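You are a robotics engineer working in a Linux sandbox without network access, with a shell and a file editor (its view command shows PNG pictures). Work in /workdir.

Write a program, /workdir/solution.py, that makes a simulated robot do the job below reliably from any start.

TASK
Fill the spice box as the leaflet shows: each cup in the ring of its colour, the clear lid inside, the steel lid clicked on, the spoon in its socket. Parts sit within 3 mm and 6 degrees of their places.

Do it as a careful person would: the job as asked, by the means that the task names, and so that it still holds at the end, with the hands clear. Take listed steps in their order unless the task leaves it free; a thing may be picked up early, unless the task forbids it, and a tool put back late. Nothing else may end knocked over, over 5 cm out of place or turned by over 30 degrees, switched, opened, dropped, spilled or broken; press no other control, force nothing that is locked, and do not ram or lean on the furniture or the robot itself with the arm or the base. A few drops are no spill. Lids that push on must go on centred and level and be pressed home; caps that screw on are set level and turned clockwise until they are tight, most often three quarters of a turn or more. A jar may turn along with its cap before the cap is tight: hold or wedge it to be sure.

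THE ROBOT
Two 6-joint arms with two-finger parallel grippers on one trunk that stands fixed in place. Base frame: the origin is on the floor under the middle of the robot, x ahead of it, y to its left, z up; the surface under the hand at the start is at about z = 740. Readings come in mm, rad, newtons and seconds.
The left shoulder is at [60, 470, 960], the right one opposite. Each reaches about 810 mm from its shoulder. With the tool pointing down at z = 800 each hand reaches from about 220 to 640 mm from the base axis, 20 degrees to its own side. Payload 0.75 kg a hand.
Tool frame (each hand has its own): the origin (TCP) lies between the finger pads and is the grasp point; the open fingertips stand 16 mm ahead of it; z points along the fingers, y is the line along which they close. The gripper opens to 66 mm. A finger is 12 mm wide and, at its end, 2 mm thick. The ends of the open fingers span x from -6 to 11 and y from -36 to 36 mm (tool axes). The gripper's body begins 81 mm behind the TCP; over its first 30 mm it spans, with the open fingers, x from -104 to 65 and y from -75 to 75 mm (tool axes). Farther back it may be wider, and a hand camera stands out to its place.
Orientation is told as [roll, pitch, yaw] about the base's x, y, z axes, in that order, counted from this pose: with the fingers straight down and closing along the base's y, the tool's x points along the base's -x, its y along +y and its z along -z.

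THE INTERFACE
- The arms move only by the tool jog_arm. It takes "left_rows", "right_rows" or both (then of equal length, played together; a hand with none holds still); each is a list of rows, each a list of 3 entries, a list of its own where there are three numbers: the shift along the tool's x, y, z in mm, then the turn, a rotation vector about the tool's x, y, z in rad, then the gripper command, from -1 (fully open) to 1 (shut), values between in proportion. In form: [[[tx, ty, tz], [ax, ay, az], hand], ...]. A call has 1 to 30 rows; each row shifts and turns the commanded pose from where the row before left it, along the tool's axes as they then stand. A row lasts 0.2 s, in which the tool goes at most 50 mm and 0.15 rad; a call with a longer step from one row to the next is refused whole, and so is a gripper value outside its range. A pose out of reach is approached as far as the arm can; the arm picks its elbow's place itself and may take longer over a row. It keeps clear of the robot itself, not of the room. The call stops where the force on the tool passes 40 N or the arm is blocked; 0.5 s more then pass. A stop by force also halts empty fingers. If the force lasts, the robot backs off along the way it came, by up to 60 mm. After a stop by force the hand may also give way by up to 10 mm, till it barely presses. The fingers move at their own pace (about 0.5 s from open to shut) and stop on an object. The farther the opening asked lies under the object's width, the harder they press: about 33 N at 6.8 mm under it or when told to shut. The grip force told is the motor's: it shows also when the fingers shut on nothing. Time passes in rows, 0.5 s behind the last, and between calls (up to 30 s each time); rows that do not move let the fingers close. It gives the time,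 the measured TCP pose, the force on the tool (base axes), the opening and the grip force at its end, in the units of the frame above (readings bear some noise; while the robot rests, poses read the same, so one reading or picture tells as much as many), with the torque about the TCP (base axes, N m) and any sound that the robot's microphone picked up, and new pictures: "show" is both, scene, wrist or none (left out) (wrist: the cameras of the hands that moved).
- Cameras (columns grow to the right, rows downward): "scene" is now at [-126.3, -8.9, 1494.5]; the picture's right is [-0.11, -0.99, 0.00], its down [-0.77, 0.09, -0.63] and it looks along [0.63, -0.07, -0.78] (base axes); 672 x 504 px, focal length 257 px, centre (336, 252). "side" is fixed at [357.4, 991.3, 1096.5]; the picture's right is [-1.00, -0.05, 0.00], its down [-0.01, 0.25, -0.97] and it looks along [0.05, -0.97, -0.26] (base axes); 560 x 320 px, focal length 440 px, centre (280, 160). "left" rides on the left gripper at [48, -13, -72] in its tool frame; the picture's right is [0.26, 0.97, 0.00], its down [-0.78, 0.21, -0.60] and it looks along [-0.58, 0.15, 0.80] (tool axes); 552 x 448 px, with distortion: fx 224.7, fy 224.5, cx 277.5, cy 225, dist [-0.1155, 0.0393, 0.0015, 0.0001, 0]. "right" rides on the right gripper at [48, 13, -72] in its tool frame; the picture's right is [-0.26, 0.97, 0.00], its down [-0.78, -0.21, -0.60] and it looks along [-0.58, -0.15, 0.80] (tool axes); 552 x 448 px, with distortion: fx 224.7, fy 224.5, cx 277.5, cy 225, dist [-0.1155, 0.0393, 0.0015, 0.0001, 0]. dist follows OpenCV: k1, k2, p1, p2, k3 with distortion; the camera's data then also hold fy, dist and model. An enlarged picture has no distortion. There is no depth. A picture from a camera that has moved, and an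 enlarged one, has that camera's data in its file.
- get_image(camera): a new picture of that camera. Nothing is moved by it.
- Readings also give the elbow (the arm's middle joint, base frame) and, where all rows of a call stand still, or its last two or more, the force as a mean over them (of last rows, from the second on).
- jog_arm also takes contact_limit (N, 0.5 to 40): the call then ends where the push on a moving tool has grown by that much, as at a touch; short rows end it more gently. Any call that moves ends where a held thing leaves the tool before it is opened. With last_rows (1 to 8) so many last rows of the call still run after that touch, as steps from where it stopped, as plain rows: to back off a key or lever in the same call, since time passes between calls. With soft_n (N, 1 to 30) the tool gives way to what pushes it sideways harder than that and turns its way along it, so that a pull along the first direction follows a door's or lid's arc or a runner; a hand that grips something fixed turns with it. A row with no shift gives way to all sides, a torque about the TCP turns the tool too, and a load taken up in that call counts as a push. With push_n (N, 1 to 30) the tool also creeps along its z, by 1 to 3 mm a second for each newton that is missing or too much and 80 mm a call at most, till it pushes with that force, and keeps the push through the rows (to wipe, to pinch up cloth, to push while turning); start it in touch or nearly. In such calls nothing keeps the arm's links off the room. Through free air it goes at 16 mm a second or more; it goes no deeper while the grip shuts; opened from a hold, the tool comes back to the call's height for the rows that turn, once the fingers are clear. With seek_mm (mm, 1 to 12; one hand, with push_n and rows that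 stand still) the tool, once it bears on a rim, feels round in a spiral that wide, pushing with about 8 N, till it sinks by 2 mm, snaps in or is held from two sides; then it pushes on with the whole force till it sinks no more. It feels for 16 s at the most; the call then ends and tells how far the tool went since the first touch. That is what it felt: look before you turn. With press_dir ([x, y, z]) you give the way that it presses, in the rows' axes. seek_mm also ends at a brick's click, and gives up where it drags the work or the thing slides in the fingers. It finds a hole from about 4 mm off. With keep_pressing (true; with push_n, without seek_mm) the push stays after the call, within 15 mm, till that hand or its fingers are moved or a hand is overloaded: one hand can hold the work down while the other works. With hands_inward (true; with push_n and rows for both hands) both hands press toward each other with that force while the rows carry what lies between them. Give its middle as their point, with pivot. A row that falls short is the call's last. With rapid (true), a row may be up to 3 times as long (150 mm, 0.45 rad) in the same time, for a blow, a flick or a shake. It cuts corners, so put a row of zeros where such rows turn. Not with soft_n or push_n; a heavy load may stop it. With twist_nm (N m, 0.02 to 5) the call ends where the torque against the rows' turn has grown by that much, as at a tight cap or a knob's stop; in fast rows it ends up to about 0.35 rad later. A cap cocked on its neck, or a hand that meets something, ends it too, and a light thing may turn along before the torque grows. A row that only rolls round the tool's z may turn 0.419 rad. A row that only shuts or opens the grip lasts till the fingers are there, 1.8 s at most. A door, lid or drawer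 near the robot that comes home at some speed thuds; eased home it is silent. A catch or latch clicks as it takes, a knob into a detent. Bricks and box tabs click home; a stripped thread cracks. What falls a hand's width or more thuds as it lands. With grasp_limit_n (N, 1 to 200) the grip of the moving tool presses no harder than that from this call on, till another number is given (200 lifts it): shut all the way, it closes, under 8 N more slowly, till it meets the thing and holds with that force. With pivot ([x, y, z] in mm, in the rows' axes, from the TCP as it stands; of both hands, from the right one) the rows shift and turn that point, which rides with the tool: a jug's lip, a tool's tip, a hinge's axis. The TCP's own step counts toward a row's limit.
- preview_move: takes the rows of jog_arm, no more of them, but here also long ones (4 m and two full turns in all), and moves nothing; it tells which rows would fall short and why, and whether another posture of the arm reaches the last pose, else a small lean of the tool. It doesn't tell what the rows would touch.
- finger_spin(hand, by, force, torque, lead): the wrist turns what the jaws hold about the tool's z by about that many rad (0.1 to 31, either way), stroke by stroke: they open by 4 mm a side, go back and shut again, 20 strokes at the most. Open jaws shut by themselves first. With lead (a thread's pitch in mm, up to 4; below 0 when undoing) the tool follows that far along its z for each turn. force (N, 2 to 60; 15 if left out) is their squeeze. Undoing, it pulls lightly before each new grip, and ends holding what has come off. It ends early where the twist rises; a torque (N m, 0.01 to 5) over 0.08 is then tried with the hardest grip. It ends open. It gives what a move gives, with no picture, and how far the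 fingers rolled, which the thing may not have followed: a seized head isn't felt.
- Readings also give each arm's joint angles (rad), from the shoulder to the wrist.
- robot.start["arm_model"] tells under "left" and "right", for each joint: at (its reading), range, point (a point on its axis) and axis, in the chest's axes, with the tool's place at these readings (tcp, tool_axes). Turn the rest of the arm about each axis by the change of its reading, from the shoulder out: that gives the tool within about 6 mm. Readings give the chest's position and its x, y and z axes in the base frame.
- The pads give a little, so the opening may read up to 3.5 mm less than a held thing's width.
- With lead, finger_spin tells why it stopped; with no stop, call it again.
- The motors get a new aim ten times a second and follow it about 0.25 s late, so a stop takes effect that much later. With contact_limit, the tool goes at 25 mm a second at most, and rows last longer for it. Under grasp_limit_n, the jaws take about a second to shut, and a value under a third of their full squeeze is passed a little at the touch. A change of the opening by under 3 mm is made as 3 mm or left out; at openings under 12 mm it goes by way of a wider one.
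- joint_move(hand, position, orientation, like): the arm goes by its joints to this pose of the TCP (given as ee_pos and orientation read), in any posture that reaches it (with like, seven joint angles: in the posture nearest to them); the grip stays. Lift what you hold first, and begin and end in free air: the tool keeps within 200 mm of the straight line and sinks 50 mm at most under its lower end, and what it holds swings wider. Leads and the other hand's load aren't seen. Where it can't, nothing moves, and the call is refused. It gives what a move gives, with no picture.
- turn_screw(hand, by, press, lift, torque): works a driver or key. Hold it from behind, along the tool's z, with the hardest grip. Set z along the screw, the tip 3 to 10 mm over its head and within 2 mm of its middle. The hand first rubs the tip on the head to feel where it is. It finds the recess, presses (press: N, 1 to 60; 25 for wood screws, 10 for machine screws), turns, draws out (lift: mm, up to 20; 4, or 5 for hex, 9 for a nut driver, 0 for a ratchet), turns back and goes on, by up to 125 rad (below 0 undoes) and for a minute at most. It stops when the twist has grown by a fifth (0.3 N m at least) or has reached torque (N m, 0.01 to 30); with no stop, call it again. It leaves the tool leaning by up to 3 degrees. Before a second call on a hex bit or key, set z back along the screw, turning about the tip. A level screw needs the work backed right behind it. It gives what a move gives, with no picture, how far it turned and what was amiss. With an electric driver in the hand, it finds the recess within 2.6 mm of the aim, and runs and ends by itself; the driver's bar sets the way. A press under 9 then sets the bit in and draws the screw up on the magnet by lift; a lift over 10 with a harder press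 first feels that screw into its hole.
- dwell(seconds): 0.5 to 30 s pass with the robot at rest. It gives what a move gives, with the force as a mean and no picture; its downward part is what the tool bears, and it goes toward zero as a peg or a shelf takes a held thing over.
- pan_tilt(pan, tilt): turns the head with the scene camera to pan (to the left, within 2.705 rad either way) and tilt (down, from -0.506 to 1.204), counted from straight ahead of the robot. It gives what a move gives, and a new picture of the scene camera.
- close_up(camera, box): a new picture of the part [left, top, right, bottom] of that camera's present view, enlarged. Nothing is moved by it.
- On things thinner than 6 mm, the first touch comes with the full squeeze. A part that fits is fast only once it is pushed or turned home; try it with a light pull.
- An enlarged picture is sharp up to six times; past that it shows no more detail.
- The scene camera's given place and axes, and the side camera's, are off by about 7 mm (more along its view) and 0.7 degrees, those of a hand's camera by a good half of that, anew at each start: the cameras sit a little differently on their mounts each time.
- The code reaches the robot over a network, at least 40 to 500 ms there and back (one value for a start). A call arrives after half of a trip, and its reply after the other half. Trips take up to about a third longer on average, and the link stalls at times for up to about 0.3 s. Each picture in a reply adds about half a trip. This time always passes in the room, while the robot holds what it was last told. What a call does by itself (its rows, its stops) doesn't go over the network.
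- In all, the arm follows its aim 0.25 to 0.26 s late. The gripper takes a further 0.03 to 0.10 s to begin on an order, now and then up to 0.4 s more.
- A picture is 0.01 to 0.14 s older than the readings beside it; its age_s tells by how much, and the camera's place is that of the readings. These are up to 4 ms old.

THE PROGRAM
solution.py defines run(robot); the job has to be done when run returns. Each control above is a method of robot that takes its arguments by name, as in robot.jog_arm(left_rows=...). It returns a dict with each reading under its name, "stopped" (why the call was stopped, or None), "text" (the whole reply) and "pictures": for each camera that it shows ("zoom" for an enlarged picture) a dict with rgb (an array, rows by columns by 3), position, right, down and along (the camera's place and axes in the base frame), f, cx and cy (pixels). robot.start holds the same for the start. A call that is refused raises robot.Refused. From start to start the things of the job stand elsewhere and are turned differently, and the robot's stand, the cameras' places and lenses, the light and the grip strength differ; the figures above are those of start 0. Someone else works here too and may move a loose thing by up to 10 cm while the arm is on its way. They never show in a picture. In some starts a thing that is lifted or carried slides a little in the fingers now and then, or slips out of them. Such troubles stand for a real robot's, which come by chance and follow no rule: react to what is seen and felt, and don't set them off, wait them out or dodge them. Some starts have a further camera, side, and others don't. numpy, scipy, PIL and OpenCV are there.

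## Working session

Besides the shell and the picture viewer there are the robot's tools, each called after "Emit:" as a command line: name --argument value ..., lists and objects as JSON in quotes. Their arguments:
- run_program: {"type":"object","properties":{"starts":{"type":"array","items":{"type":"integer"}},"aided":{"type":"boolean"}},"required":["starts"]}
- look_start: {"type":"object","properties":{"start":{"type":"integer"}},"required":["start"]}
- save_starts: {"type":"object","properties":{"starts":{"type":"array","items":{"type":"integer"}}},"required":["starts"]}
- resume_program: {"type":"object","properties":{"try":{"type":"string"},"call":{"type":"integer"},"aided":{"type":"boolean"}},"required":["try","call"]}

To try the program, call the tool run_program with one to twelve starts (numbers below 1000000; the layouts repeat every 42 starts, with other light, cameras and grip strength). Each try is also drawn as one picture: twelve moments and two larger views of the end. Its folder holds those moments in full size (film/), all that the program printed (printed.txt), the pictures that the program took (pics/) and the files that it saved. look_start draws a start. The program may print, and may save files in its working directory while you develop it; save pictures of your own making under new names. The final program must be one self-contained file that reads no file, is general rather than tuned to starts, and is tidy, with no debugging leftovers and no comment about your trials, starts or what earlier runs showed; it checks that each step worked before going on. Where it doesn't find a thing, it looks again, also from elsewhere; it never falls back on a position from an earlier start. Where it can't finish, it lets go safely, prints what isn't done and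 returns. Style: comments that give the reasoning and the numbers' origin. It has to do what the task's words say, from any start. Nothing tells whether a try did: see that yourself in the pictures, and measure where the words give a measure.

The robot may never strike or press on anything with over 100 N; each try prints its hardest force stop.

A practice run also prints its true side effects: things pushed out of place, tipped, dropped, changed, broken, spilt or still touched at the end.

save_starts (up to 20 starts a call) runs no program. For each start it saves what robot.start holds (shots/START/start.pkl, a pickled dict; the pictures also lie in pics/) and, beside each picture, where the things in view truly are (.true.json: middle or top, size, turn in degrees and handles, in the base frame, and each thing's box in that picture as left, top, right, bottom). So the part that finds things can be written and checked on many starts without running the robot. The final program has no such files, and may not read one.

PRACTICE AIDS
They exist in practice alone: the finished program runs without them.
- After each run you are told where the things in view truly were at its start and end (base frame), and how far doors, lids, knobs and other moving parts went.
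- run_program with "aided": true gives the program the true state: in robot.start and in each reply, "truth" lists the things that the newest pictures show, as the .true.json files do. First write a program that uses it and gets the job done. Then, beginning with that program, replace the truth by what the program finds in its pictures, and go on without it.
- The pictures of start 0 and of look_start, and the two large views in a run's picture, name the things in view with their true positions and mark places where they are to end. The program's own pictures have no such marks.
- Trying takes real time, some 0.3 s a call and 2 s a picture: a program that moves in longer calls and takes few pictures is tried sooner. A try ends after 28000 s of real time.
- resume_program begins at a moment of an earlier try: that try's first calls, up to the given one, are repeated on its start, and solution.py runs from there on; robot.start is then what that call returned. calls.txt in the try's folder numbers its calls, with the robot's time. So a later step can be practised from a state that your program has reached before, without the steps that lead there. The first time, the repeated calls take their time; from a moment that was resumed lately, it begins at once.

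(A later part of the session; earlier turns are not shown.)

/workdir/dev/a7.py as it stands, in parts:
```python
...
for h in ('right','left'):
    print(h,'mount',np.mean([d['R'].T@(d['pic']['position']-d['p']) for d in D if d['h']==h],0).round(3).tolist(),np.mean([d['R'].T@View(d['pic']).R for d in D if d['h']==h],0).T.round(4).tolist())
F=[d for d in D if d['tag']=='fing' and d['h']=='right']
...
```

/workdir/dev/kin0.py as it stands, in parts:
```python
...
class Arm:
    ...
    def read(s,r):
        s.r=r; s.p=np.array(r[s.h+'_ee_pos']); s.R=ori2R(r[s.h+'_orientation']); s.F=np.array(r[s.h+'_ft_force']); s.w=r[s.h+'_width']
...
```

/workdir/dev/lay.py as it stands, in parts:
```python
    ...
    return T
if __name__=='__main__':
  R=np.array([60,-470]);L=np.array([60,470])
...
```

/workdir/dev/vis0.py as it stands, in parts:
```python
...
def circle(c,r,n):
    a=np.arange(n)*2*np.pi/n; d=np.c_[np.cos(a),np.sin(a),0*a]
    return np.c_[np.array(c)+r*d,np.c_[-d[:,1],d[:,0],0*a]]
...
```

View /workdir/dev/m.png

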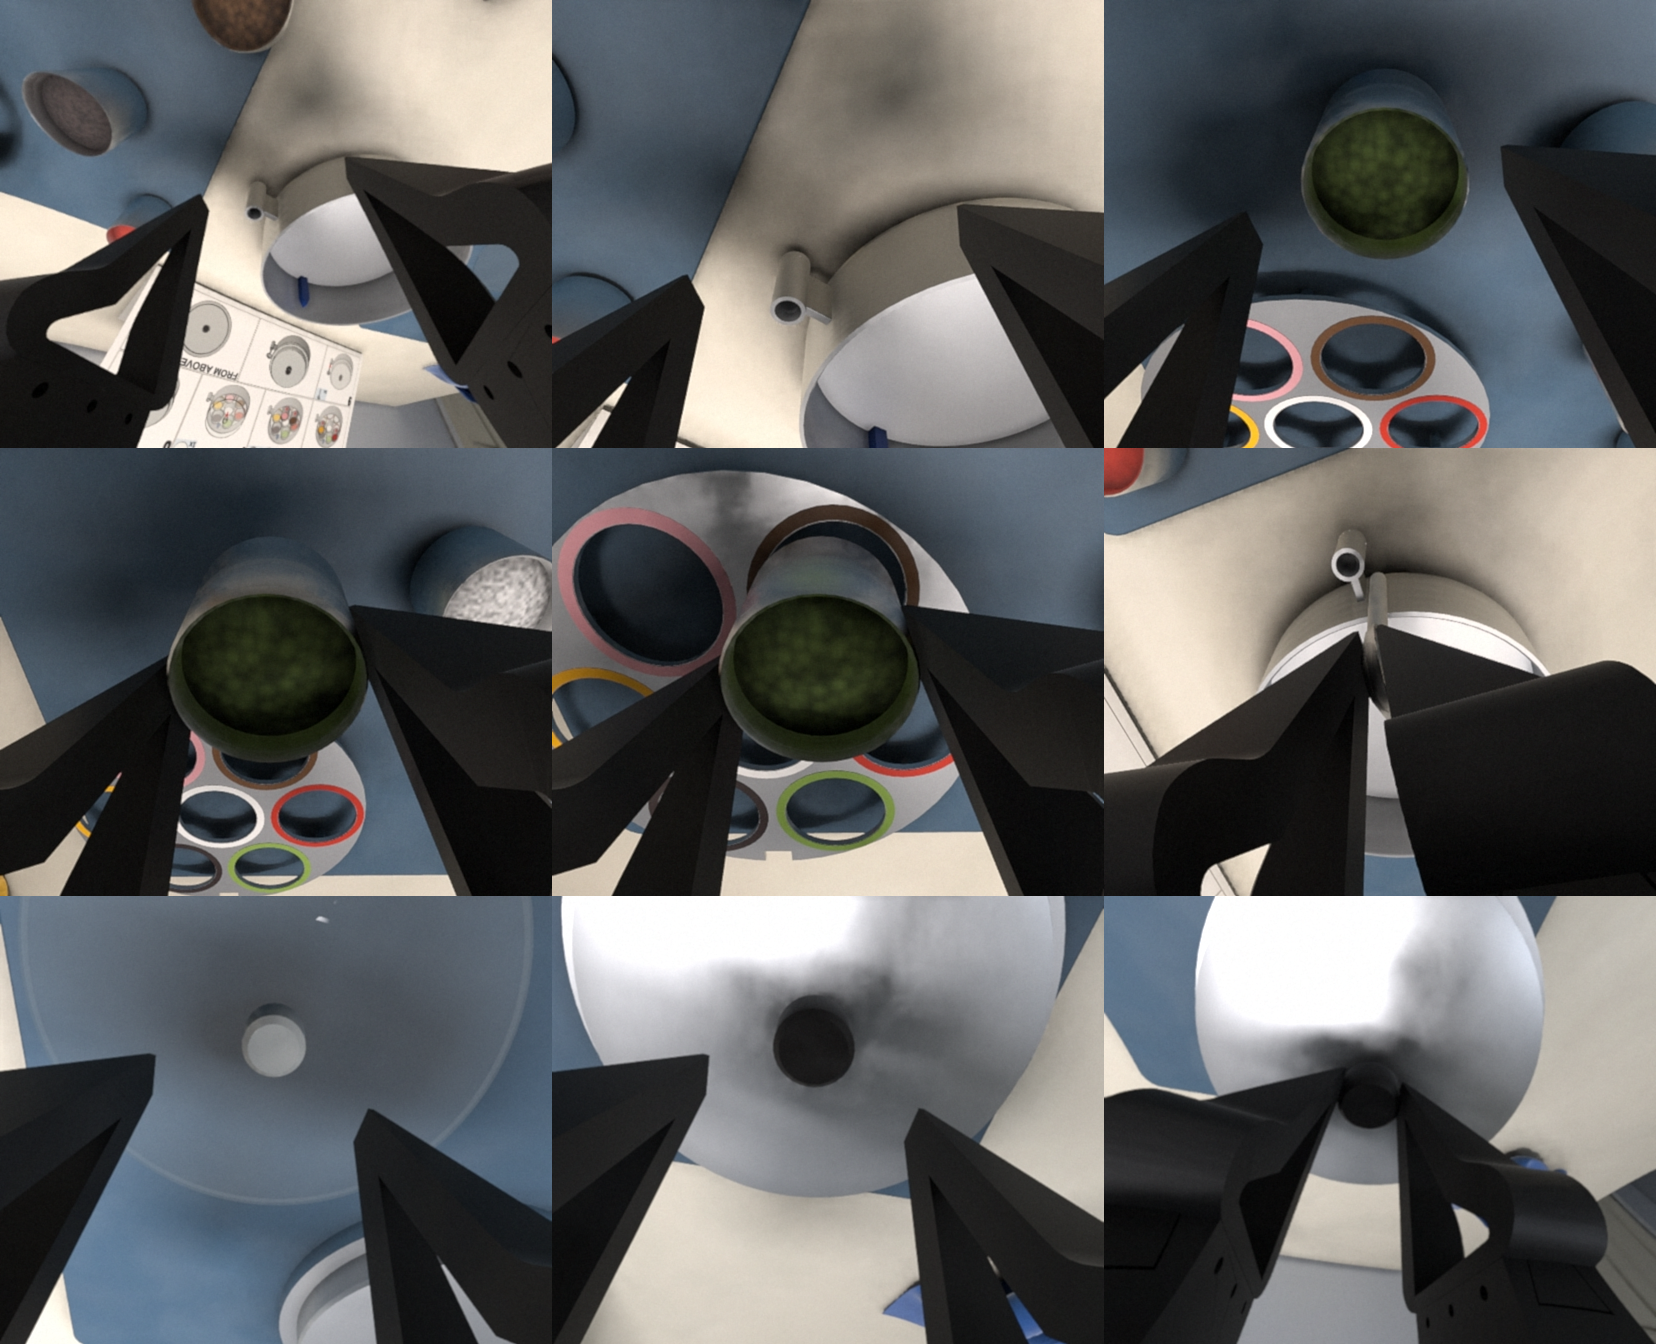

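```bash
mkdir -p /workdir/dev/src; cd /workdir/dev/src
cat > 10_geom.py <<'E'
import cv2
import numpy as np
from scipy.optimize import linear_sum_assignment
from scipy.spatial import ConvexHull
from scipy.spatial.transform import Rotation

# Lengths are in mm and angles in rad. A pose is a 4 x 4 matrix; a small change of a pose is six
# numbers in the pose's own axes, a shift and then a rotation vector.
DEG = np.pi / 180
UP = np.array([0.0, 0.0, 1.0])
RNG = np.random.default_rng(0)
inv, norm = np.linalg.inv, np.linalg.norm


class Trouble(Exception):
    """A step did not work out; the text says what was seen or felt."""


# ---------------------------------------------------------------------------------- geometry

def rot_x(a):
    return np.array([[1, 0, 0], [0, np.cos(a), -np.sin(a)], [0, np.sin(a), np.cos(a)]])


def rot_y(a):
    return np.array([[np.cos(a), 0, np.sin(a)], [0, 1, 0], [-np.sin(a), 0, np.cos(a)]])


def rot_z(a):
    return np.array([[np.cos(a), -np.sin(a), 0], [np.sin(a), np.cos(a), 0], [0, 0, 1]])


def turn(vector):
    return Rotation.from_rotvec(vector).as_matrix()


def turn_of(R):
    return cv2.Rodrigues(np.ascontiguousarray(R[:3, :3]))[0].ravel()


def pose(p=(0, 0, 0), R=None):
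    T = np.eye(4)
    T[:3, 3] = p
    if R is not None:
        T[:3, :3] = R
    return T


def nudged(T, d):
    return T @ pose(d[:3], turn(d[3:]))


def between(A, B):
    """The change that nudges A into B."""
    D = inv(A) @ B
    return np.r_[D[:3, 3], turn_of(D)]


def shifted(T, v):
    return pose(T[:3, 3] + v, T[:3, :3])


def apply(T, points):
    return np.asarray(points, float) @ T[:3, :3].T + T[:3, 3]


def unit(v):
    return v / (norm(v, axis=-1, keepdims=True) + 1e-12)


def heading(a):
    return np.stack([np.cos(a), np.sin(a), np.zeros_like(a)], -1)


def wrap(a):
    return (a + np.pi) % (2 * np.pi) - np.pi


def yaw_of(T):
    return np.arctan2(T[1, 0] - T[0, 1], T[0, 0] + T[1, 1])


def tilt_of(T):
    return np.arccos(np.clip(T[2, 2], -1, 1))


def upright(p, yaw=0.0):
    return pose(p, rot_z(yaw))


# -------------------------------------------------------------------------------- kinematics

# From the arm model in robot.start, which is the same for both arms: waist, shoulder, elbow,
# forearm roll, wrist pitch, hand roll. The upper arm is cranked by 60 mm over its 300 mm.
SHOULDER = {"left": np.array([60.0, 470.0, 960.0]), "right": np.array([60.0, -470.0, 960.0])}
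UPPER_ARM, FOREARM, HAND, CRANK = np.hypot(300, 60), 300.0, 199.7, np.arctan2(60, 300)
FLANGE = np.array([[0, 0, 1.0], [0, 1, 0], [-1, 0, 0]])
DOWN = np.diag([-1.0, 1.0, -1.0])


def forward(side, q):
    a, b = q[1] + CRANK, q[1] + q[2] - np.pi / 2
    wrist = rot_z(q[0]) @ [UPPER_ARM * np.sin(a) + FOREARM * np.cos(b), 0,
                           UPPER_ARM * np.cos(a) - FOREARM * np.sin(b)]
    R = rot_z(q[0]) @ rot_y(b) @ rot_x(q[3]) @ rot_y(q[4]) @ rot_x(q[5]) @ FLANGE
    return pose(SHOULDER[side] + wrist + HAND * R[:, 2], R)


def wrist_of(side, T):
    return T[:3, 3] - HAND * T[:3, 2] - SHOULDER[side]


def joints(side, T):
    """Joint angles with the elbow up; a pose out of reach gives the stretched arm."""
    w = wrist_of(side, T)
    r, d = np.hypot(w[0], w[1]), min(norm(w), UPPER_ARM + FOREARM - 0.01)
    waist = np.arctan2(w[1], w[0])
    a = np.arctan2(r, w[2]) - np.arccos((UPPER_ARM ** 2 + d * d - FOREARM ** 2) / (2 * UPPER_ARM * d))
    b = np.arctan2(UPPER_ARM * np.cos(a) - w[2], r - UPPER_ARM * np.sin(a))
    M = (rot_z(waist) @ rot_y(b)).T @ T[:3, :3] @ FLANGE.T
    return np.array([waist, a - CRANK, b + np.pi / 2 - a + CRANK, np.arctan2(M[1, 0], -M[2, 0]),
                     np.arccos(np.clip(M[0, 0], -1, 1)), np.arctan2(M[0, 1], M[0, 2])])


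def tool_axes(yaw, lean=0.0):
    """Fingers down, turned by yaw; a positive lean swings their tips away from the camera."""
    return rot_z(yaw) @ rot_y(-lean) @ DOWN


def read_pose(reply, side):
    R = Rotation.from_euler("xyz", reply[side + "_orientation"]).as_matrix() @ DOWN
    return pose(reply[side + "_ee_pos"], R)

E
cat > 20_shape.py <<'E'

# ------------------------------------------------------------------------------------ shapes

class Shape:
    """What a thing shows to a camera, in its own axes (z up, origin under its middle).

    rims (x, y, z, r) and lines (from, to) are edges. walls (x, y, r, z0, z1) are tubes, which give
    an outline and hide what is behind them, as do plates (x, y, z, r) and blocks (corner points).
    """

    def __init__(self, rims=(), lines=(), walls=(), plates=(), blocks=()):
        self.rims, self.lines, self.walls, self.plates = list(rims), list(lines), list(walls), list(plates)
        self.blocks = [ConvexHull(b).equations for b in blocks]

    def edges(self, eye, step):
        """Points about `step` apart on the edges as seen from `eye`, and the edges' directions."""
        points, along, lines = [], [], list(self.lines)
        for x, y, z, r in self.rims:
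            a = np.linspace(0, 2 * np.pi, int(np.clip(2 * np.pi * r / step, 12, 100)), endpoint=False)
            points.append([x, y, z] + r * heading(a))
            along.append(heading(a + np.pi / 2))
        for x, y, r, z0, z1 in self.walls:
            away = np.hypot(eye[0] - x, eye[1] - y)
            for hand in (-1, 1) if away > 1.15 * r else ():
                foot = [x, y, 0] + r * heading(np.arctan2(eye[1] - y, eye[0] - x) + hand * np.arccos(r / away))
                lines.append((foot + z0 * UP, foot + z1 * UP))
        for a, b in np.array(lines, float):
            n = int(np.clip(norm(b - a) / step, 2, 40))
            points.append(a + (np.arange(n)[:, None] + 0.5) / n * (b - a))
            along.append(np.tile(unit(b - a), (n, 1)))
        return np.vstack(points), np.vstack(along)

    def hides(self, points, eye):
        """Which points are out of the eye's sight behind this shape."""
        ray, hidden = unit(eye - points), np.zeros(len(points), bool)
        for x, y, r, z0, z1 in self.walls:
            # The tube is taken 0.2 mm slimmer so that it does not hide its own outline.
            rel, a = points[:, :2] - [x, y], (ray[:, :2] ** 2).sum(1) + 1e-12
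            b = (rel * ray[:, :2]).sum(1) / a
            root = b * b - ((rel ** 2).sum(1) - (r - 0.2) ** 2) / a
            for hand in (-1, 1):
                s = hand * np.sqrt(np.abs(root)) - b
                z = points[:, 2] + s * ray[:, 2]
                hidden |= (root > 0) & (s > 1.5) & (z > z0) & (z < z1)
        for x, y, z, r in self.plates:
            s = (z - points[:, 2]) / (ray[:, 2] + 1e-12)
            hidden |= (s > 0.3) & (norm(points[:, :2] + s[:, None] * ray[:, :2] - [x, y], axis=1) < r)
        for faces in self.blocks:
            closing = ray @ faces[:, :3].T + 1e-12
            s = -(points @ faces[:, :3].T + faces[:, 3]) / closing
            enter = np.where(closing < 0, s, 0.5).max(1, initial=0.5)
            leave = np.where(closing > 0, s, np.inf).min(1)
            hidden |= enter < np.minimum(leave, norm(eye - points, axis=1))
        return hidden


def brick(xs, ys, zs):
    return [(x, y, z) for x in xs for y in ys for z in zs]


def loop(corners):
    return list(zip(corners, corners[1:] + corners[:1]))

E
cat > 30_fit.py <<'E'

# ---------------------------------------------------------------- fitting a shape to a picture

class View:
    """A picture with its lens. Camera axes: x right, y down, z along the view."""

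    def __init__(self, picture):
        u, _, vt = np.linalg.svd(np.array([picture["right"], picture["down"], picture["along"]]).T)
        self.told = pose(picture["position"], u @ vt)
        self.focal = np.array([picture["f"], picture.get("fy", picture["f"])])
        self.centre = np.array([picture["cx"], picture["cy"]]) - 0.5
        self.lens = picture.get("dist")
        self.rgb = picture["rgb"].astype(np.float32) / 255
        self.size = np.array(self.rgb.shape[1::-1])
        # The square root evens out the grain and lets edges in the shade count as much as lit ones.
        self.image = cv2.GaussianBlur(np.sqrt(self.rgb + 0.01), (0, 0), 0.7)
        self.field, self.grain = edge_field(self.image)

    def pixels(self, X):
        """Where points, given in the camera's axes, lie in the picture."""
        x, y = (np.clip(X[..., k] / np.maximum(X[..., 2], 1), -3, 3) for k in (0, 1))
        if self.lens is not None:
            k1, k2, p1, p2, k3 = self.lens
            r = x * x + y * y
            g = 1 + r * (k1 + r * (k2 + r * k3))
            x, y = x * g + 2 * p1 * x * y + p2 * (r + 2 * x * x), y * g + p1 * (r + 2 * y * y) + 2 * p2 * x * y
        return np.stack([x, y], -1) * self.focal + self.centre

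    def inside(self, uv, margin=3):
        return ((uv > margin) & (uv < self.size - 1 - margin)).all(-1)

    def linearised(self, C, points, along):
        """For a thing at C: its edge points' pixels, their normals, and pixels per change of C."""
        X = apply(C, points)
        uv = self.pixels(X)
        tangent = unit(self.pixels(X + 0.05 * along @ C[:3, :3].T) - uv)
        normal = tangent[:, ::-1] * [1, -1]
        slope = np.stack([((self.pixels(X + 0.01 * C[:3, k]) - uv) * normal).sum(1) for k in range(3)], 1) / 0.01
        return uv, normal, np.c_[slope, np.cross(points, slope)]

    def peaks(self, uv, normal, reach):
        """The four strongest edges across each point: their offsets in pixels and weights (0 to 1)."""
        t = np.arange(-reach - 1, reach + 1.01, 0.5)
        across = uv[:, None] + t[:, None] * normal[:, None]
        tangent = normal[:, None, ::-1] * [1, -1]
        profile = np.mean([sample(self.image, across + k * tangent) for k in (-1.5, 0, 1.5)], 0)
        g = norm(profile[:, 2:] - profile[:, :-2], axis=2)
        a, b, c = g[:, :-2], g[:, 1:-1], g[:, 2:]
        where = t[2:-2] + 0.25 * (a - c) / np.minimum(a - 2 * b + c, -1e-9)
        strength = np.where((b >= a) & (b > c), b, 0)
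        best = np.argsort(-strength, 1)[:, :4]
        strength = np.take_along_axis(strength, best, 1)
        return np.take_along_axis(where, best, 1), strength ** 2 / (strength ** 2 + self.grain ** 2)


def sample(image, uv):
    return cv2.remap(image, uv.astype(np.float32), None, cv2.INTER_LINEAR, borderMode=cv2.BORDER_REPLICATE)


def edge_field(image):
    """Edge directions as double-angle vectors, so that polarity drops out and speckle averages away.

    Their length saturates at edges well above the grain, which is returned too.
    """
    gx, gy = (cv2.Sobel(image, cv2.CV_32F, k, 1 - k, scale=1 / 8) for k in (1, 0))
    xx, xy, yy = (gx * gx).sum(2), (gx * gy).sum(2), (gy * gy).sum(2)
    grain = max(0.009, 2.0 * float(np.sqrt(np.median(xx + yy))))
    return np.dstack([xx - yy, 2 * xy]) / (xx + yy + 4 * grain ** 2)[..., None], grain


def doubled(normal):
    return np.stack([normal[:, 0] ** 2 - normal[:, 1] ** 2, 2 * normal[:, 0] * normal[:, 1]], 1)


def draws(cov, n):
    w, v = np.linalg.eigh(cov)
    return RNG.normal(size=(n, 6)) @ (v * np.sqrt(np.maximum(w, 0))).T


def search(view, C, prior, points, along):
    """Bring a rough pose within a few pixels: try many, on less and less blurred edges."""
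    keep = RNG.permutation(len(points))[:160]
    points, along = points[keep], along[keep]
    _, normal, J = view.linearised(C, points, along)
    stiff, soft = J.T @ J / len(J), inv(prior)
    spread = np.sqrt(np.trace(stiff @ prior))
    if spread < 2.5:
        return C
    tried = draws(prior * 1.7, 2500)
    for blur in [b for b in (9, 9, 5, 5, 2.5, 2.5, 1.3) if b < max(0.6 * spread, 2.6)]:
        moved = points @ turn(tried[:, 3:]).transpose(0, 2, 1) + tried[:, None, :3]
        uv = view.pixels(apply(C, moved))
        match = (sample(cv2.GaussianBlur(view.field, (0, 0), blur), uv) * doubled(normal)).sum(2)
        score = (match * view.inside(uv)).mean(1)
        score = score / max(score.max(), 1e-9) - 0.008 * ((tried @ soft) * tried).sum(1)
        best = tried[np.argsort(-score)[:50]]
        tried = np.r_[best, np.repeat(best, 20, 0) + draws(inv(3 * soft + 8 * stiff / blur ** 2), 1000)]
    return nudged(C, best[0])


def refine(view, expected, prior, C, points, along, reach):
    """Lock the edges on: returns the pose, and the information and pull that the picture alone gives.

    Rims lie close beside each other, so the fit starts from many poses and keeps the best ending.
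    """
    uv, normal, J = view.linearised(C, points, along)
    where, weight = view.peaks(uv, normal, reach)
    # Neighbouring points share their errors: a picture counts as 40 points of 0.3 px at the most.
    worth = min(1, 40 / len(J)) / 0.3 ** 2
    soft, back = inv(prior), between(C, expected)
    d = np.r_[np.zeros((1, 6)), draws(inv(soft + 30 * J.T @ J / len(J) / reach ** 2), 40)]
    for width in np.r_[np.linspace(0.35 * reach, 0.7, 5), 0.7, 0.7, 0.7]:
        like = weight * np.exp(-0.5 * ((d @ J.T)[..., None] - where) ** 2 / width ** 2)
        pick = like.argmax(2)
        like, aim = like.max(2), where[np.arange(len(J)), pick]
        info = worth * (like[:, None] * J.T) @ J
        pull = worth * (like * aim) @ J
        d = np.linalg.solve(info + soft, (pull + soft @ back)[..., None])[..., 0]
    best = np.argmax(worth * 0.7 ** 2 * like.sum(1) - 0.5 * (((d - back) @ soft) * (d - back)).sum(1))
    return nudged(C, d[best]), info[best], pull[best] - info[best] @ d[best], like[best].mean()


def fit(view, expected, prior, visible):
    """Find a thing that is expected at a pose in the camera's axes, with covariance `prior`.

    visible(C) gives its edge points in sight. Returns the pose, the information, the pull and the
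    share of those points that lie on an edge of the picture; None if too little is in sight.
    """
    C = expected
    for reach in (None, 6, 3):
        points, along = visible(C)
        if len(points) < 20:
            return None
        if reach is None:
            C = search(view, C, prior, points, along)
        else:
            C, info, pull, share = refine(view, expected, prior, C, points, along, reach)
    return C, info, pull, share

E
cat > ../lib.py <<'E'
import glob,pickle,sys,time
def load(upto=99):
    g={}
    for f in sorted(glob.glob('/workdir/dev/src/*.py')):
        if int(f.split('/')[-1][:2])<=upto: exec(compile(open(f).read(),f,'exec'),g)
    return g
E
```

```text
(no output)
```

```bash
cd /workdir; cat dev/src/10_geom.py dev/src/20_shape.py dev/src/30_fit.py > solution.py; cat >> solution.py <<'E'
import pickle
def run(robot):
    D={}
    def jm(h,p,R): return robot.joint_move(hand=h,position=list(map(float,p)),orientation=list(map(float,Rotation.from_matrix(R@DOWN.T).as_euler('xyz'))))
    jm('right',(330,-520,980),tool_axes(-0.2)); jm('left',(330,520,1050),tool_axes(0.2))
    sc=robot.pan_tilt(pan=0.0,tilt=0.9)['pictures']['scene']; sd=robot.get_image(camera='side')['pictures']['side']
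    for cam,pic in (('scene',sc),('side',sd)):
        v=View(pic)
        for n,p in dict(box=(490,18,768),clear=(373,235,759),steel=(505,378,774),spoon=(312,-151,791),cup=(300,-35,761),holder=(533,-332,759)).items():
            u=v.pixels(apply(inv(v.told),p)); h=v.size/12*(1.7 if cam=='side' and n in('steel','clear') else 1)
            D[cam,n]=robot.close_up(camera=cam,box=[int(x) for x in np.r_[u-h,u+h]])['pictures']['zoom']
    k=0
    for h,p,yaw,lean in (('left',(470,110,900),-0.7,0.4),('left',(420,120,880),-0.2,0.5),('left',(540,400,900),0,0),('left',(520,300,880),-1,0.3),('left',(420,235,860),0,0),('right',(470,-90,900),0.7,0.4),('right',(420,-100,880),0.2,0.5),('right',(330,-150,900),1.5,0),('right',(330,-150,880),0,0),('right',(330,-35,850),0,0)):
        if k==5: jm('left',(330,520,1050),tool_axes(0.2))
        jm(h,p,tool_axes(yaw,lean)); robot.dwell(seconds=1); D['hand',k]=robot.get_image(camera=h)['pictures'][h]; k+=1
    pickle.dump(D,open('data.pkl','wb'))
E
```

```text
(no output)
```

Emit:
run_program --starts '[0]'

```text
start 0: the program ran to its end; ended at 44 s after 47 calls; force stops 0; side effects: none; picture: runs/009_start0/film.png
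truly, at the start (base frame, mm): spice box middle [490.0, 18.0, 768.0], turned -90.0 degrees; cup holder middle [533.0, -332.0, 759.0], turned -87.0 degrees; salt cup middle [401.0, -227.0, 770.0], turned -87.0 degrees; turmeric cup middle [309.0, -391.0, 770.0], turned -176.0 degrees; mustard seed cup middle [480.0, -190.0, 770.0], turned 95.0 degrees; fennel cup middle [394.0, -304.0, 770.0], turned -87.0 degrees; chilli powder cup middle [562.0, -145.0, 770.0], turned -87.0 degrees; cumin cup middle [390.0, -135.0, 770.0], turned -38.0 degrees; rock salt cup middle [300.0, -35.0, 761.0], turned -112.0 degrees; clear inner lid middle [373.0, 235.0, 759.0], turned -83.0 degrees; spice spoon middle [312.0, -151.0, 791.0], turned -87.0 degrees; spice box lid middle [505.0, 378.0, 774.0], turned -83.0 degrees; spice board middle [453.0, -270.0, 755.0], turned -87.0 degrees; lid board middle [442.0, 310.0, 744.0], turned -83.0 degrees
truly, at the end (base frame, mm): spice box middle [579.0, 62.0, 768.0], turned -89.0 degrees; cup holder middle [533.0, -332.0, 759.0], turned -87.0 degrees; salt cup middle [401.0, -227.0, 770.0], turned -87.0 degrees; turmeric cup middle [309.0, -391.0, 770.0], turned -176.0 degrees; mustard seed cup middle [480.0, -190.0, 770.0], turned 95.0 degrees; fennel cup middle [394.0, -304.0, 770.0], turned -87.0 degrees; chilli powder cup middle [562.0, -145.0, 770.0], turned -87.0 degrees; cumin cup middle [390.0, -135.0, 770.0], turned -38.0 degrees; rock salt cup middle [300.0, -35.0, 761.0], turned -112.0 degrees; clear inner lid middle [373.0, 235.0, 759.0], turned -83.0 degrees; spice spoon middle [312.0, -151.0, 791.0], turned -87.0 degrees; spice box lid middle [505.0, 378.0, 774.0], turned -83.0 degrees; spice board middle [453.0,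 -270.0, 755.0], turned -87.0 degrees; lid board middle [442.0, 310.0, 744.0], turned -83.0 degrees; blue napkin middle [642.0, 618.0, 765.0], its own corners [[600.0, 626.0, 741.0], [638.0, 728.0, 741.0], [592.0, 637.0, 789.0], [707.0, 494.0, 743.0]], 21% lying open; spice box leaflet middle [773.0, 67.0, 873.0], turned -99.0 degrees
```

```bash
cd /workdir; python3 -c "
import pickle,cv2,numpy as np
D=pickle.load(open('runs/009_start0/data.pkl','rb'))
ks=[k for k in D if k[0]!='hand']
o=np.zeros((504*2+320*2,672*3,3),np.uint8)
for i,k in enumerate(ks):
    im=D[k]['rgb']; y=[0,504,1008,1328][i//3]; o[y:y+im.shape[0],i%3*672:i%3*672+im.shape[1]]=im
cv2.imwrite('dev/m.png',o[:,:,::-1])
"
```

```text
(no output)
```

View /workdir/dev/m.png

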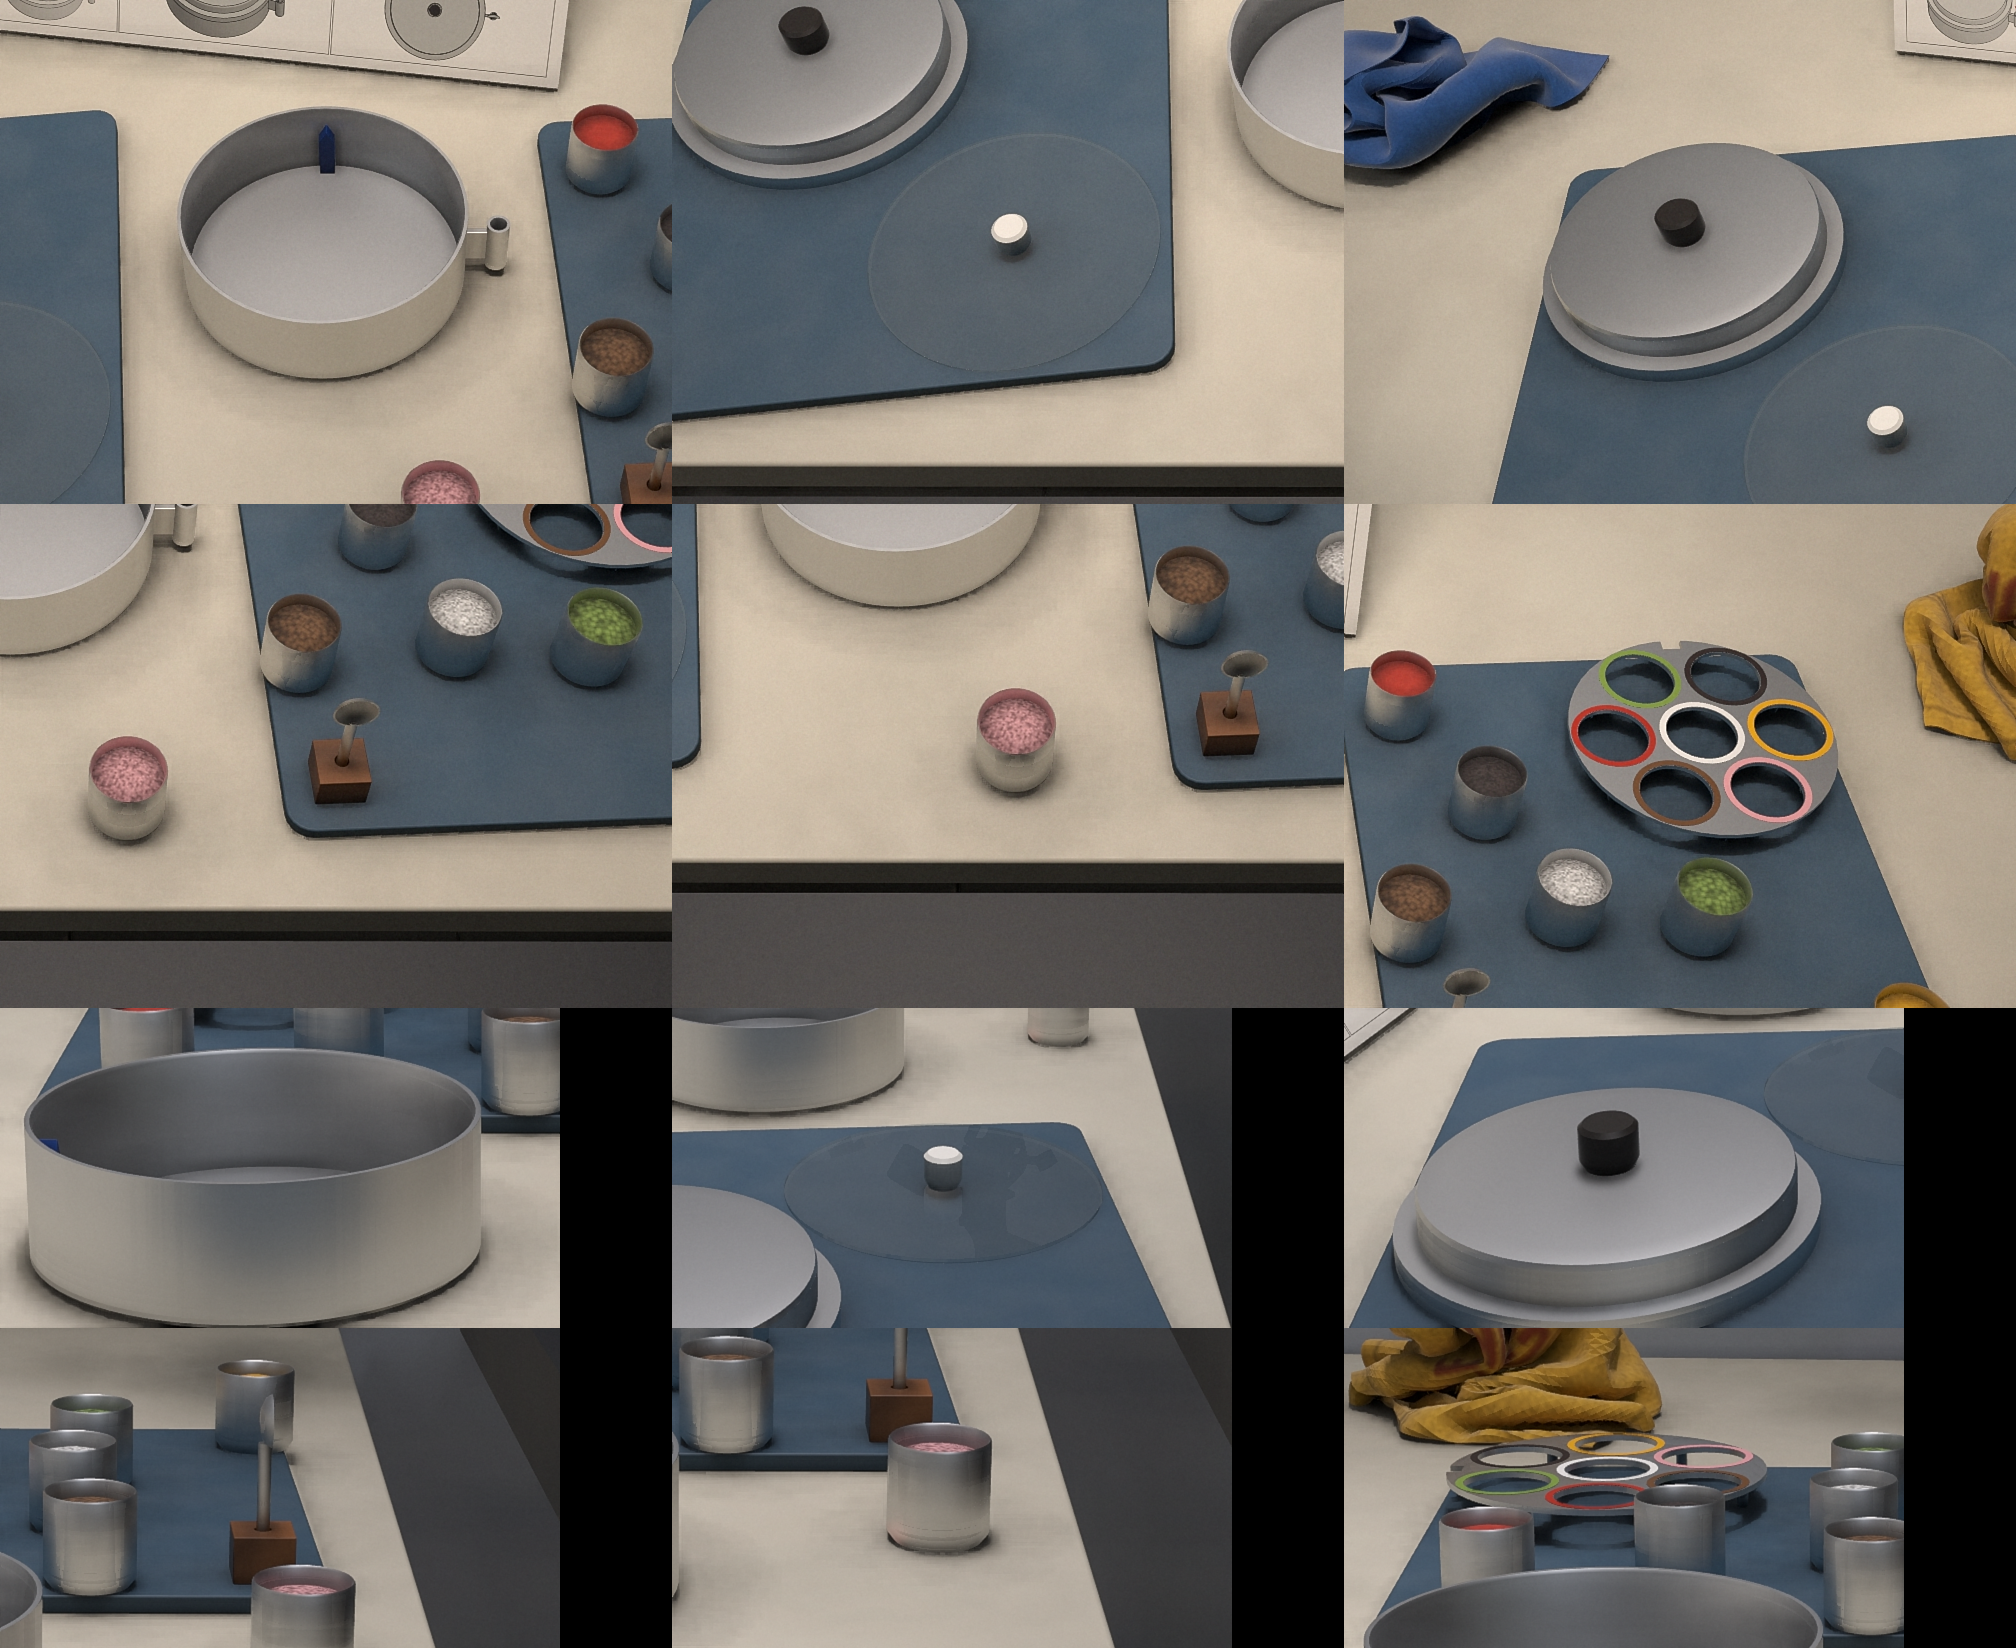

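```bash
cd /workdir/dev; cat > sh1.py <<'E'
from lib import *
globals().update(load(30))
D=pickle.load(open('../runs/009_start0/data.pkl','rb'))
A=pickle.load(open('../runs/005_start0/data.pkl','rb'))[0];B=pickle.load(open('../runs/006_start0/data.pkl','rb'))[0]
def overlay(v,C,P,sc=1,crop=True,size=420):
    uv=v.pixels(apply(C,P)); lo=np.maximum(uv.min(0)-12,0).astype(int); hi=np.minimum(uv.max(0)+12,v.size).astype(int)
    im=(v.rgb[lo[1]:hi[1],lo[0]:hi[0],::-1]**0.7*255).astype(np.uint8); sc=size/max(im.shape[:2]); im=cv2.resize(im,None,fx=sc,fy=sc,interpolation=cv2.INTER_CUBIC)
    for u in (uv-lo+0.5)*sc-0.5: cv2.circle(im,(int(round(u[0])),int(round(u[1]))),0,(0,0,255),2 if sc>2.5 else 1)
    o=np.zeros((size,size,3),np.uint8); o[:im.shape[0],:im.shape[1]]=im[:size,:size]; return o
def mont(ims,cols,name='m.png'):
    ims=ims+[ims[0]*0]*(-len(ims)%cols); cv2.imwrite(name,np.vstack([np.hstack(ims[i:i+cols]) for i in range(0,len(ims),cols)]))
def fingers(w):
    return Shape(blocks=[[(x,s*(w/2+y),17) for x in(-4,9) for y in(-1,3.5)]+[(x,s*(w/2+y),-42) for x in(-19,29) for y in(2,21)] for s in(-1,1)]+[brick((-26,33),(s*(w/2+2),s*(w/2+30)),(-82,-38)) for s in(-1,1)])
MOUNT={'l':pose((48.4,-12.9,-72.6),np.array([[0.2557,0.9668,0],[-0.7757,0.2051,-0.5968],[-0.577,0.1527,0.8024]]).T),'r':pose((48.3,12.7,-73.4),np.array([[-0.2564,0.9666,0],[-0.7755,-0.2058,-0.5969],[-0.577,-0.1529,0.8023]]).T)}
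def shapefit(make,x,sig,views,T0,yawsd=0.001,its=6):
    names=list(x); x=np.array([x[n] for n in names],float); sig=np.array([sig.get(n,2.) for n in names]); x0=x.copy()
    mk=lambda x:make(**dict(zip(names,x)))
    def vis(v,hw,sh,C):
        eye=inv(C)[:3,3]; step=4*norm(eye)/v.focal[0]; P,T=sh.edges(eye,step)
        ok=~sh.hides(P,eye)&v.inside(v.pixels(apply(C,P)))
        if hw: ok&=~fingers(hw[1]).hides(apply(MOUNT[hw[0]]@C,P),MOUNT[hw[0]][:3,3])
        return P,T,ok,eye,step
    Cs=[]; Vs=[]
    for pic,hw,*T in views:
        v=View(pic); C=inv(v.told)@(T[0] if T else T0); Vs.append((v,hw))
        S=np.diag(np.r_[13,13,5,.03,.03,yawsd]**2)
        def f(C): P,T,ok,*_=vis(v,hw,mk(x),C); return P[ok],T[ok]
        Cs.append(fit(v,C,S,f)[0])
    n=len(x)
    for reach in (6,6,5,4,3,3,2,2)[:its+2]:
        H=np.zeros((n+6*len(Vs),)*2); g=np.zeros(len(H)); H[:n,:n]=np.diag(1/sig**2); g[:n]=(x0-x)/sig**2; sh=[]
        for i,((v,hw),C) in enumerate(zip(Vs,Cs)):
            P,T,ok,eye,step=vis(v,hw,mk(x),C); uv,nr,J=v.linearised(C,P[ok],T[ok]); wh,w=v.peaks(uv,nr,reach)
            like=w*np.exp(-.5*(wh/(reach*.4))**2); k=like.argmax(1); aim=wh[np.arange(len(k)),k]; like=like.max(1)
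            Jx=np.stack([((v.pixels(apply(C,mk(x+np.eye(n)[j]*1e-5).edges(eye,step)[0][ok]))-uv)*nr).sum(1)/1e-5 for j in range(n)],1)
            F=np.zeros((len(J),len(H))); F[:,:n]=Jx; s=slice(n+6*i,n+6*i+6); F[:,s]=J
            H+=(F.T*like)@F; g+=F.T@(like*aim); H[s,s]+=np.diag([.1,.1,.1,1e3,1e3,1e3]); sh.append(round(like.mean(),2))
        d=np.linalg.solve(H,g); x=x+d[:n]; Cs=[nudged(C,d[n+6*i:n+6*i+6]) for i,C in enumerate(Cs)]
    print({k:round(float(a),2) for k,a in zip(names,x)},sh)
    ims=[]
    for (v,hw),C in zip(Vs,Cs): P,T,ok,*_=vis(v,hw,mk(x),C); ims.append(overlay(v,C,P[ok]))
    return ims
if __name__=='__main__':
    def box(ri,zf,z0,sy,sr,sb,s0,s1,kx,kw,k1,k2):
        return Shape(rims=[(0,0,56,87),(0,0,56,ri),(0,0,zf,ri),(0,0,z0,87),(0,sy,s1,sr),(0,sy,s1,sb),(0,sy,s0,sr)],walls=[(0,0,87,z0,56),(0,sy,sr,s0,s1)],plates=[(0,0,zf-.1,87)],
            lines=[((kx,s*kw,zf),(kx,s*kw,k1)) for s in(-1,1)]+[((kx,s*kw,k1),(kx,0,k2)) for s in(-1,1)]+[((kx,-kw,zf),(kx,kw,zf))])
    ims=shapefit(box,dict(ri=85,zf=3,z0=1,sy=-106.5,sr=6.3,sb=4,s0=18,s1=52,kx=80,kw=4.5,k1=38,k2=46),dict(s0=8,s1=5),[(D['scene','box'],0),(D['side','box'],0),(A[28]['pic'],('r',66)),(A[27]['pic'],('r',66)),(A[35]['pic'],('l',66)),(A[26]['pic'],('r',66))],upright((490,31,740)),.02)
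    mont(ims,3)
E
time python3 sh1.py
```

```text
{'ri': 84.91, 'zf': 3.74, 'z0': -0.05, 'sy': -106.32, 'sr': 6.27, 'sb': 4.41, 's0': 16.62, 's1': 50.8, 'kx': 79.89, 'kw': 4.9, 'k1': 37.82, 'k2': 46.7} [np.float64(0.76), np.float64(0.73), np.float64(0.63), np.float64(0.6), np.float64(0.7), np.float64(0.62)]
real	0m3.280s
user	0m3.223s
sys	0m0.420s
```

View /workdir/dev/m.png

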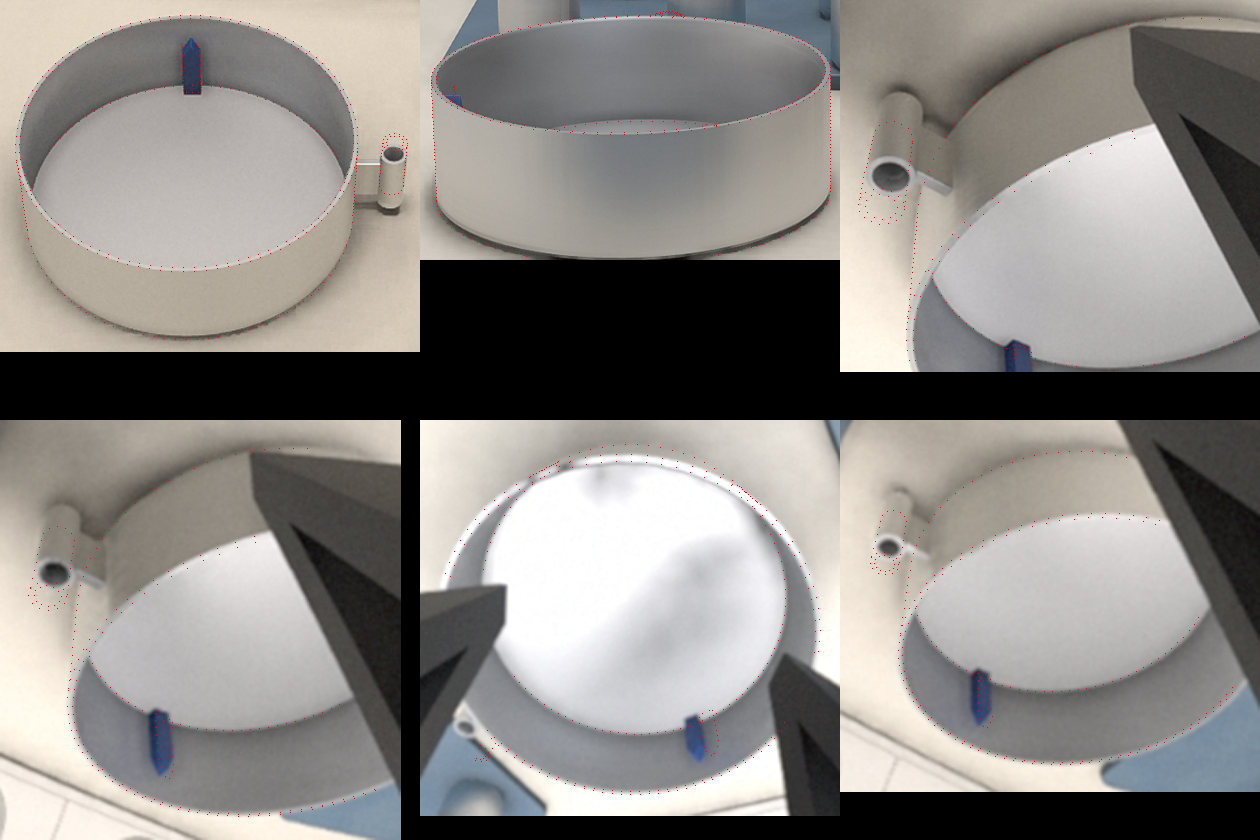

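```bash
cd /workdir/dev; cat > sh2.py <<'E'
from sh1 import *
def box(ri,zf,z0,sy,sr,sb,s0,s1,kx,kw,k1,k2):
        return Shape(rims=[(0,0,56,87),(0,0,56,ri),(0,0,zf,ri),(0,0,z0,87),(0,sy,s1,sr),(0,sy,s1,sb),(0,sy,s0,sr)],walls=[(0,0,87,z0,56),(0,sy,sr,s0,s1)],plates=[(0,0,zf-.1,87)],
            lines=[((kx,s*kw,zf),(kx,s*kw,k1)) for s in(-1,1)]+[((kx,s*kw,k1),(kx,0,k2)) for s in(-1,1)]+[((kx,-kw,zf),(kx,kw,zf))])
I=shapefit(box,dict(ri=85,zf=3.5,z0=0,sy=-106.5,sr=6.3,sb=4.3,s0=4,s1=40,kx=80,kw=4.8,k1=38,k2=46.7),dict(s0=8,s1=5),[(D['scene','box'],0),(D['side','box'],0),(A[28]['pic'],('r',66)),(A[27]['pic'],('r',66)),(A[35]['pic'],('l',66)),(A[26]['pic'],('r',66))],upright((490,31,740)),.02)
ims=[I[0],I[2]]
def steel(z0,z1,r2,z2,kr,k0,k1,kt,k2):
    return Shape(rims=[(0,0,z0,91),(0,0,z1,91),(0,0,z2,r2),(0,0,z1+.01,r2),(0,0,k0,kr),(0,0,k1,kr),(0,0,k2,kt)],walls=[(0,0,91,z0,z1),(0,0,r2,z1,z2),(0,0,kr,k0,k1)],plates=[(0,0,z1-.01,91),(0,0,z2,r2),(0,0,k1,kr)])
I=shapefit(steel,dict(z0=0,z1=10,r2=82,z2=25,kr=13,k0=33,k1=46.5,kt=11,k2=49),dict(z0=.01,z1=4,z2=4,k0=4),[(D['scene','steel'],0),(D['side','steel'],0),(D['hand',2],('l',66)),(D['hand',3],('l',66)),(B[38]['pic'],('l',50)),(A[30]['pic'],('l',66))],upright((505,378,749)))
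ims+=[I[0],I[1],I[3]]
def clear(z1,kr,k0,k1,kt,k2):
    return Shape(rims=[(0,0,z1,83),(0,0,k0,kr),(0,0,k1,kr),(0,0,k2,kt)],walls=[(0,0,kr,k0,k1)],plates=[(0,0,k1,kr)])
I=shapefit(clear,dict(z1=1.5,kr=10,k0=6,k1=19,kt=8,k2=21),dict(k2=.01,k0=4),[(D['scene','clear'],0),(D['side','clear'],0),(D['hand',4],('l',66)),(B[34]['pic'],('l',50)),(A[33]['pic'],('l',66))],upright((373,235,749)))
ims+=[I[1],I[3]]
def cup(rs,zs,z0):
    return Shape(rims=[(0,0,43,21),(0,0,zs,rs),(0,0,z0,21)],walls=[(0,0,21,z0,43)],plates=[(0,0,zs-.01,21)])
F=upright((394,-304,749))
I=shapefit(cup,dict(rs=20,zs=37,z0=3),{},[(D['scene','cup'],0),(D['side','cup'],0),(D['hand',9],('r',66)),(B[16]['pic'],('r',62),F),(B[17]['pic'],('r',62),F),(B[18]['pic'],('r',62),F)],upright((300,-35,740)))
ims+=[I[0],I[2],I[4]]
def spoon(r,z1,bz,bw,bh,bx):
    a=np.linspace(0,2*np.pi,17)[:-1]; 
    return Shape(walls=[(0,0,r,24,z1)],lines=loop([(bx,bw*np.cos(t),bz+bh*np.sin(t)) for t in a]))
I=shapefit(spoon,dict(r=3,z1=58,bz=71,bw=12,bh=12,bx=0),dict(z1=.01),[(D['scene','spoon'],0),(D['side','spoon'],0),(D['hand',7],('r',66)),(D['hand',8],('r',66)),(B[29]['pic'],('r',30)),(A[24]['pic'],('r',66)),(A[25]['pic'],('r',66))],upright((312,-151,749),.05))
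ims+=[I[0],I[1],I[4],I[5],I[6]]
mont([cv2.resize(i,(330,330),interpolation=cv2.INTER_AREA) for i in ims],5)
E
time python3 sh2.py | sed 's/np.float64//g'
```

```text
{'ri': 84.9, 'zf': 4.41, 'z0': -0.19, 'sy': -106.35, 'sr': 6.45, 'sb': 4.3, 's0': 5.77, 's1': 40.62, 'kx': 77.84, 'kw': 4.97, 'k1': 39.85, 'k2': 48.67} [(0.82), (0.82), (0.72), (0.64), (0.74), (0.66)]
{'z0': 0.0, 'z1': 8.16, 'r2': 80.94, 'z2': 23.51, 'kr': 12.81, 'k0': 30.02, 'k1': 44.1, 'kt': 10.86, 'k2': 46.03} [(0.8), (0.73), (0.7), (0.71), (0.71), (0.78)]
{'z1': 1.62, 'kr': 10.02, 'k0': 6.46, 'k1': 18.73, 'kt': 8.06, 'k2': 21.0} [(0.8), (0.69), (0.84), (0.78), (0.79)]
{'rs': 20.17, 'zs': 37.74, 'z0': 3.48} [(0.65), (0.67), (0.64), (0.57), (0.57), (0.6)]Traceback (most recent call last):
  File "/workdir/dev/sh2.py", line 23, in <module>
    I=shapefit(spoon,dict(r=3,z1=58,bz=71,bw=12,bh=12,bx=0),dict(z1=.01),[(D['scene','spoon'],0),(D['side','spoon'],0),(D['hand',7],('r',66)),(D['hand',8],('r',66)),(B[29]['pic'],('r',30)),(A[24]['pic'],('r',66)),(A[25]['pic'],('r',66))],upright((312,-151,749),.05))
  File "/workdir/dev/sh1.py", line 28, in shapefit
    Cs.append(fit(v,C,S,f)[0])
              ~~~~~~~~~~~~^^^
TypeError: 'NoneType' object is not subscriptable

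real	0m8.134s
user	0m8.508s
sys	0m0.502s
```

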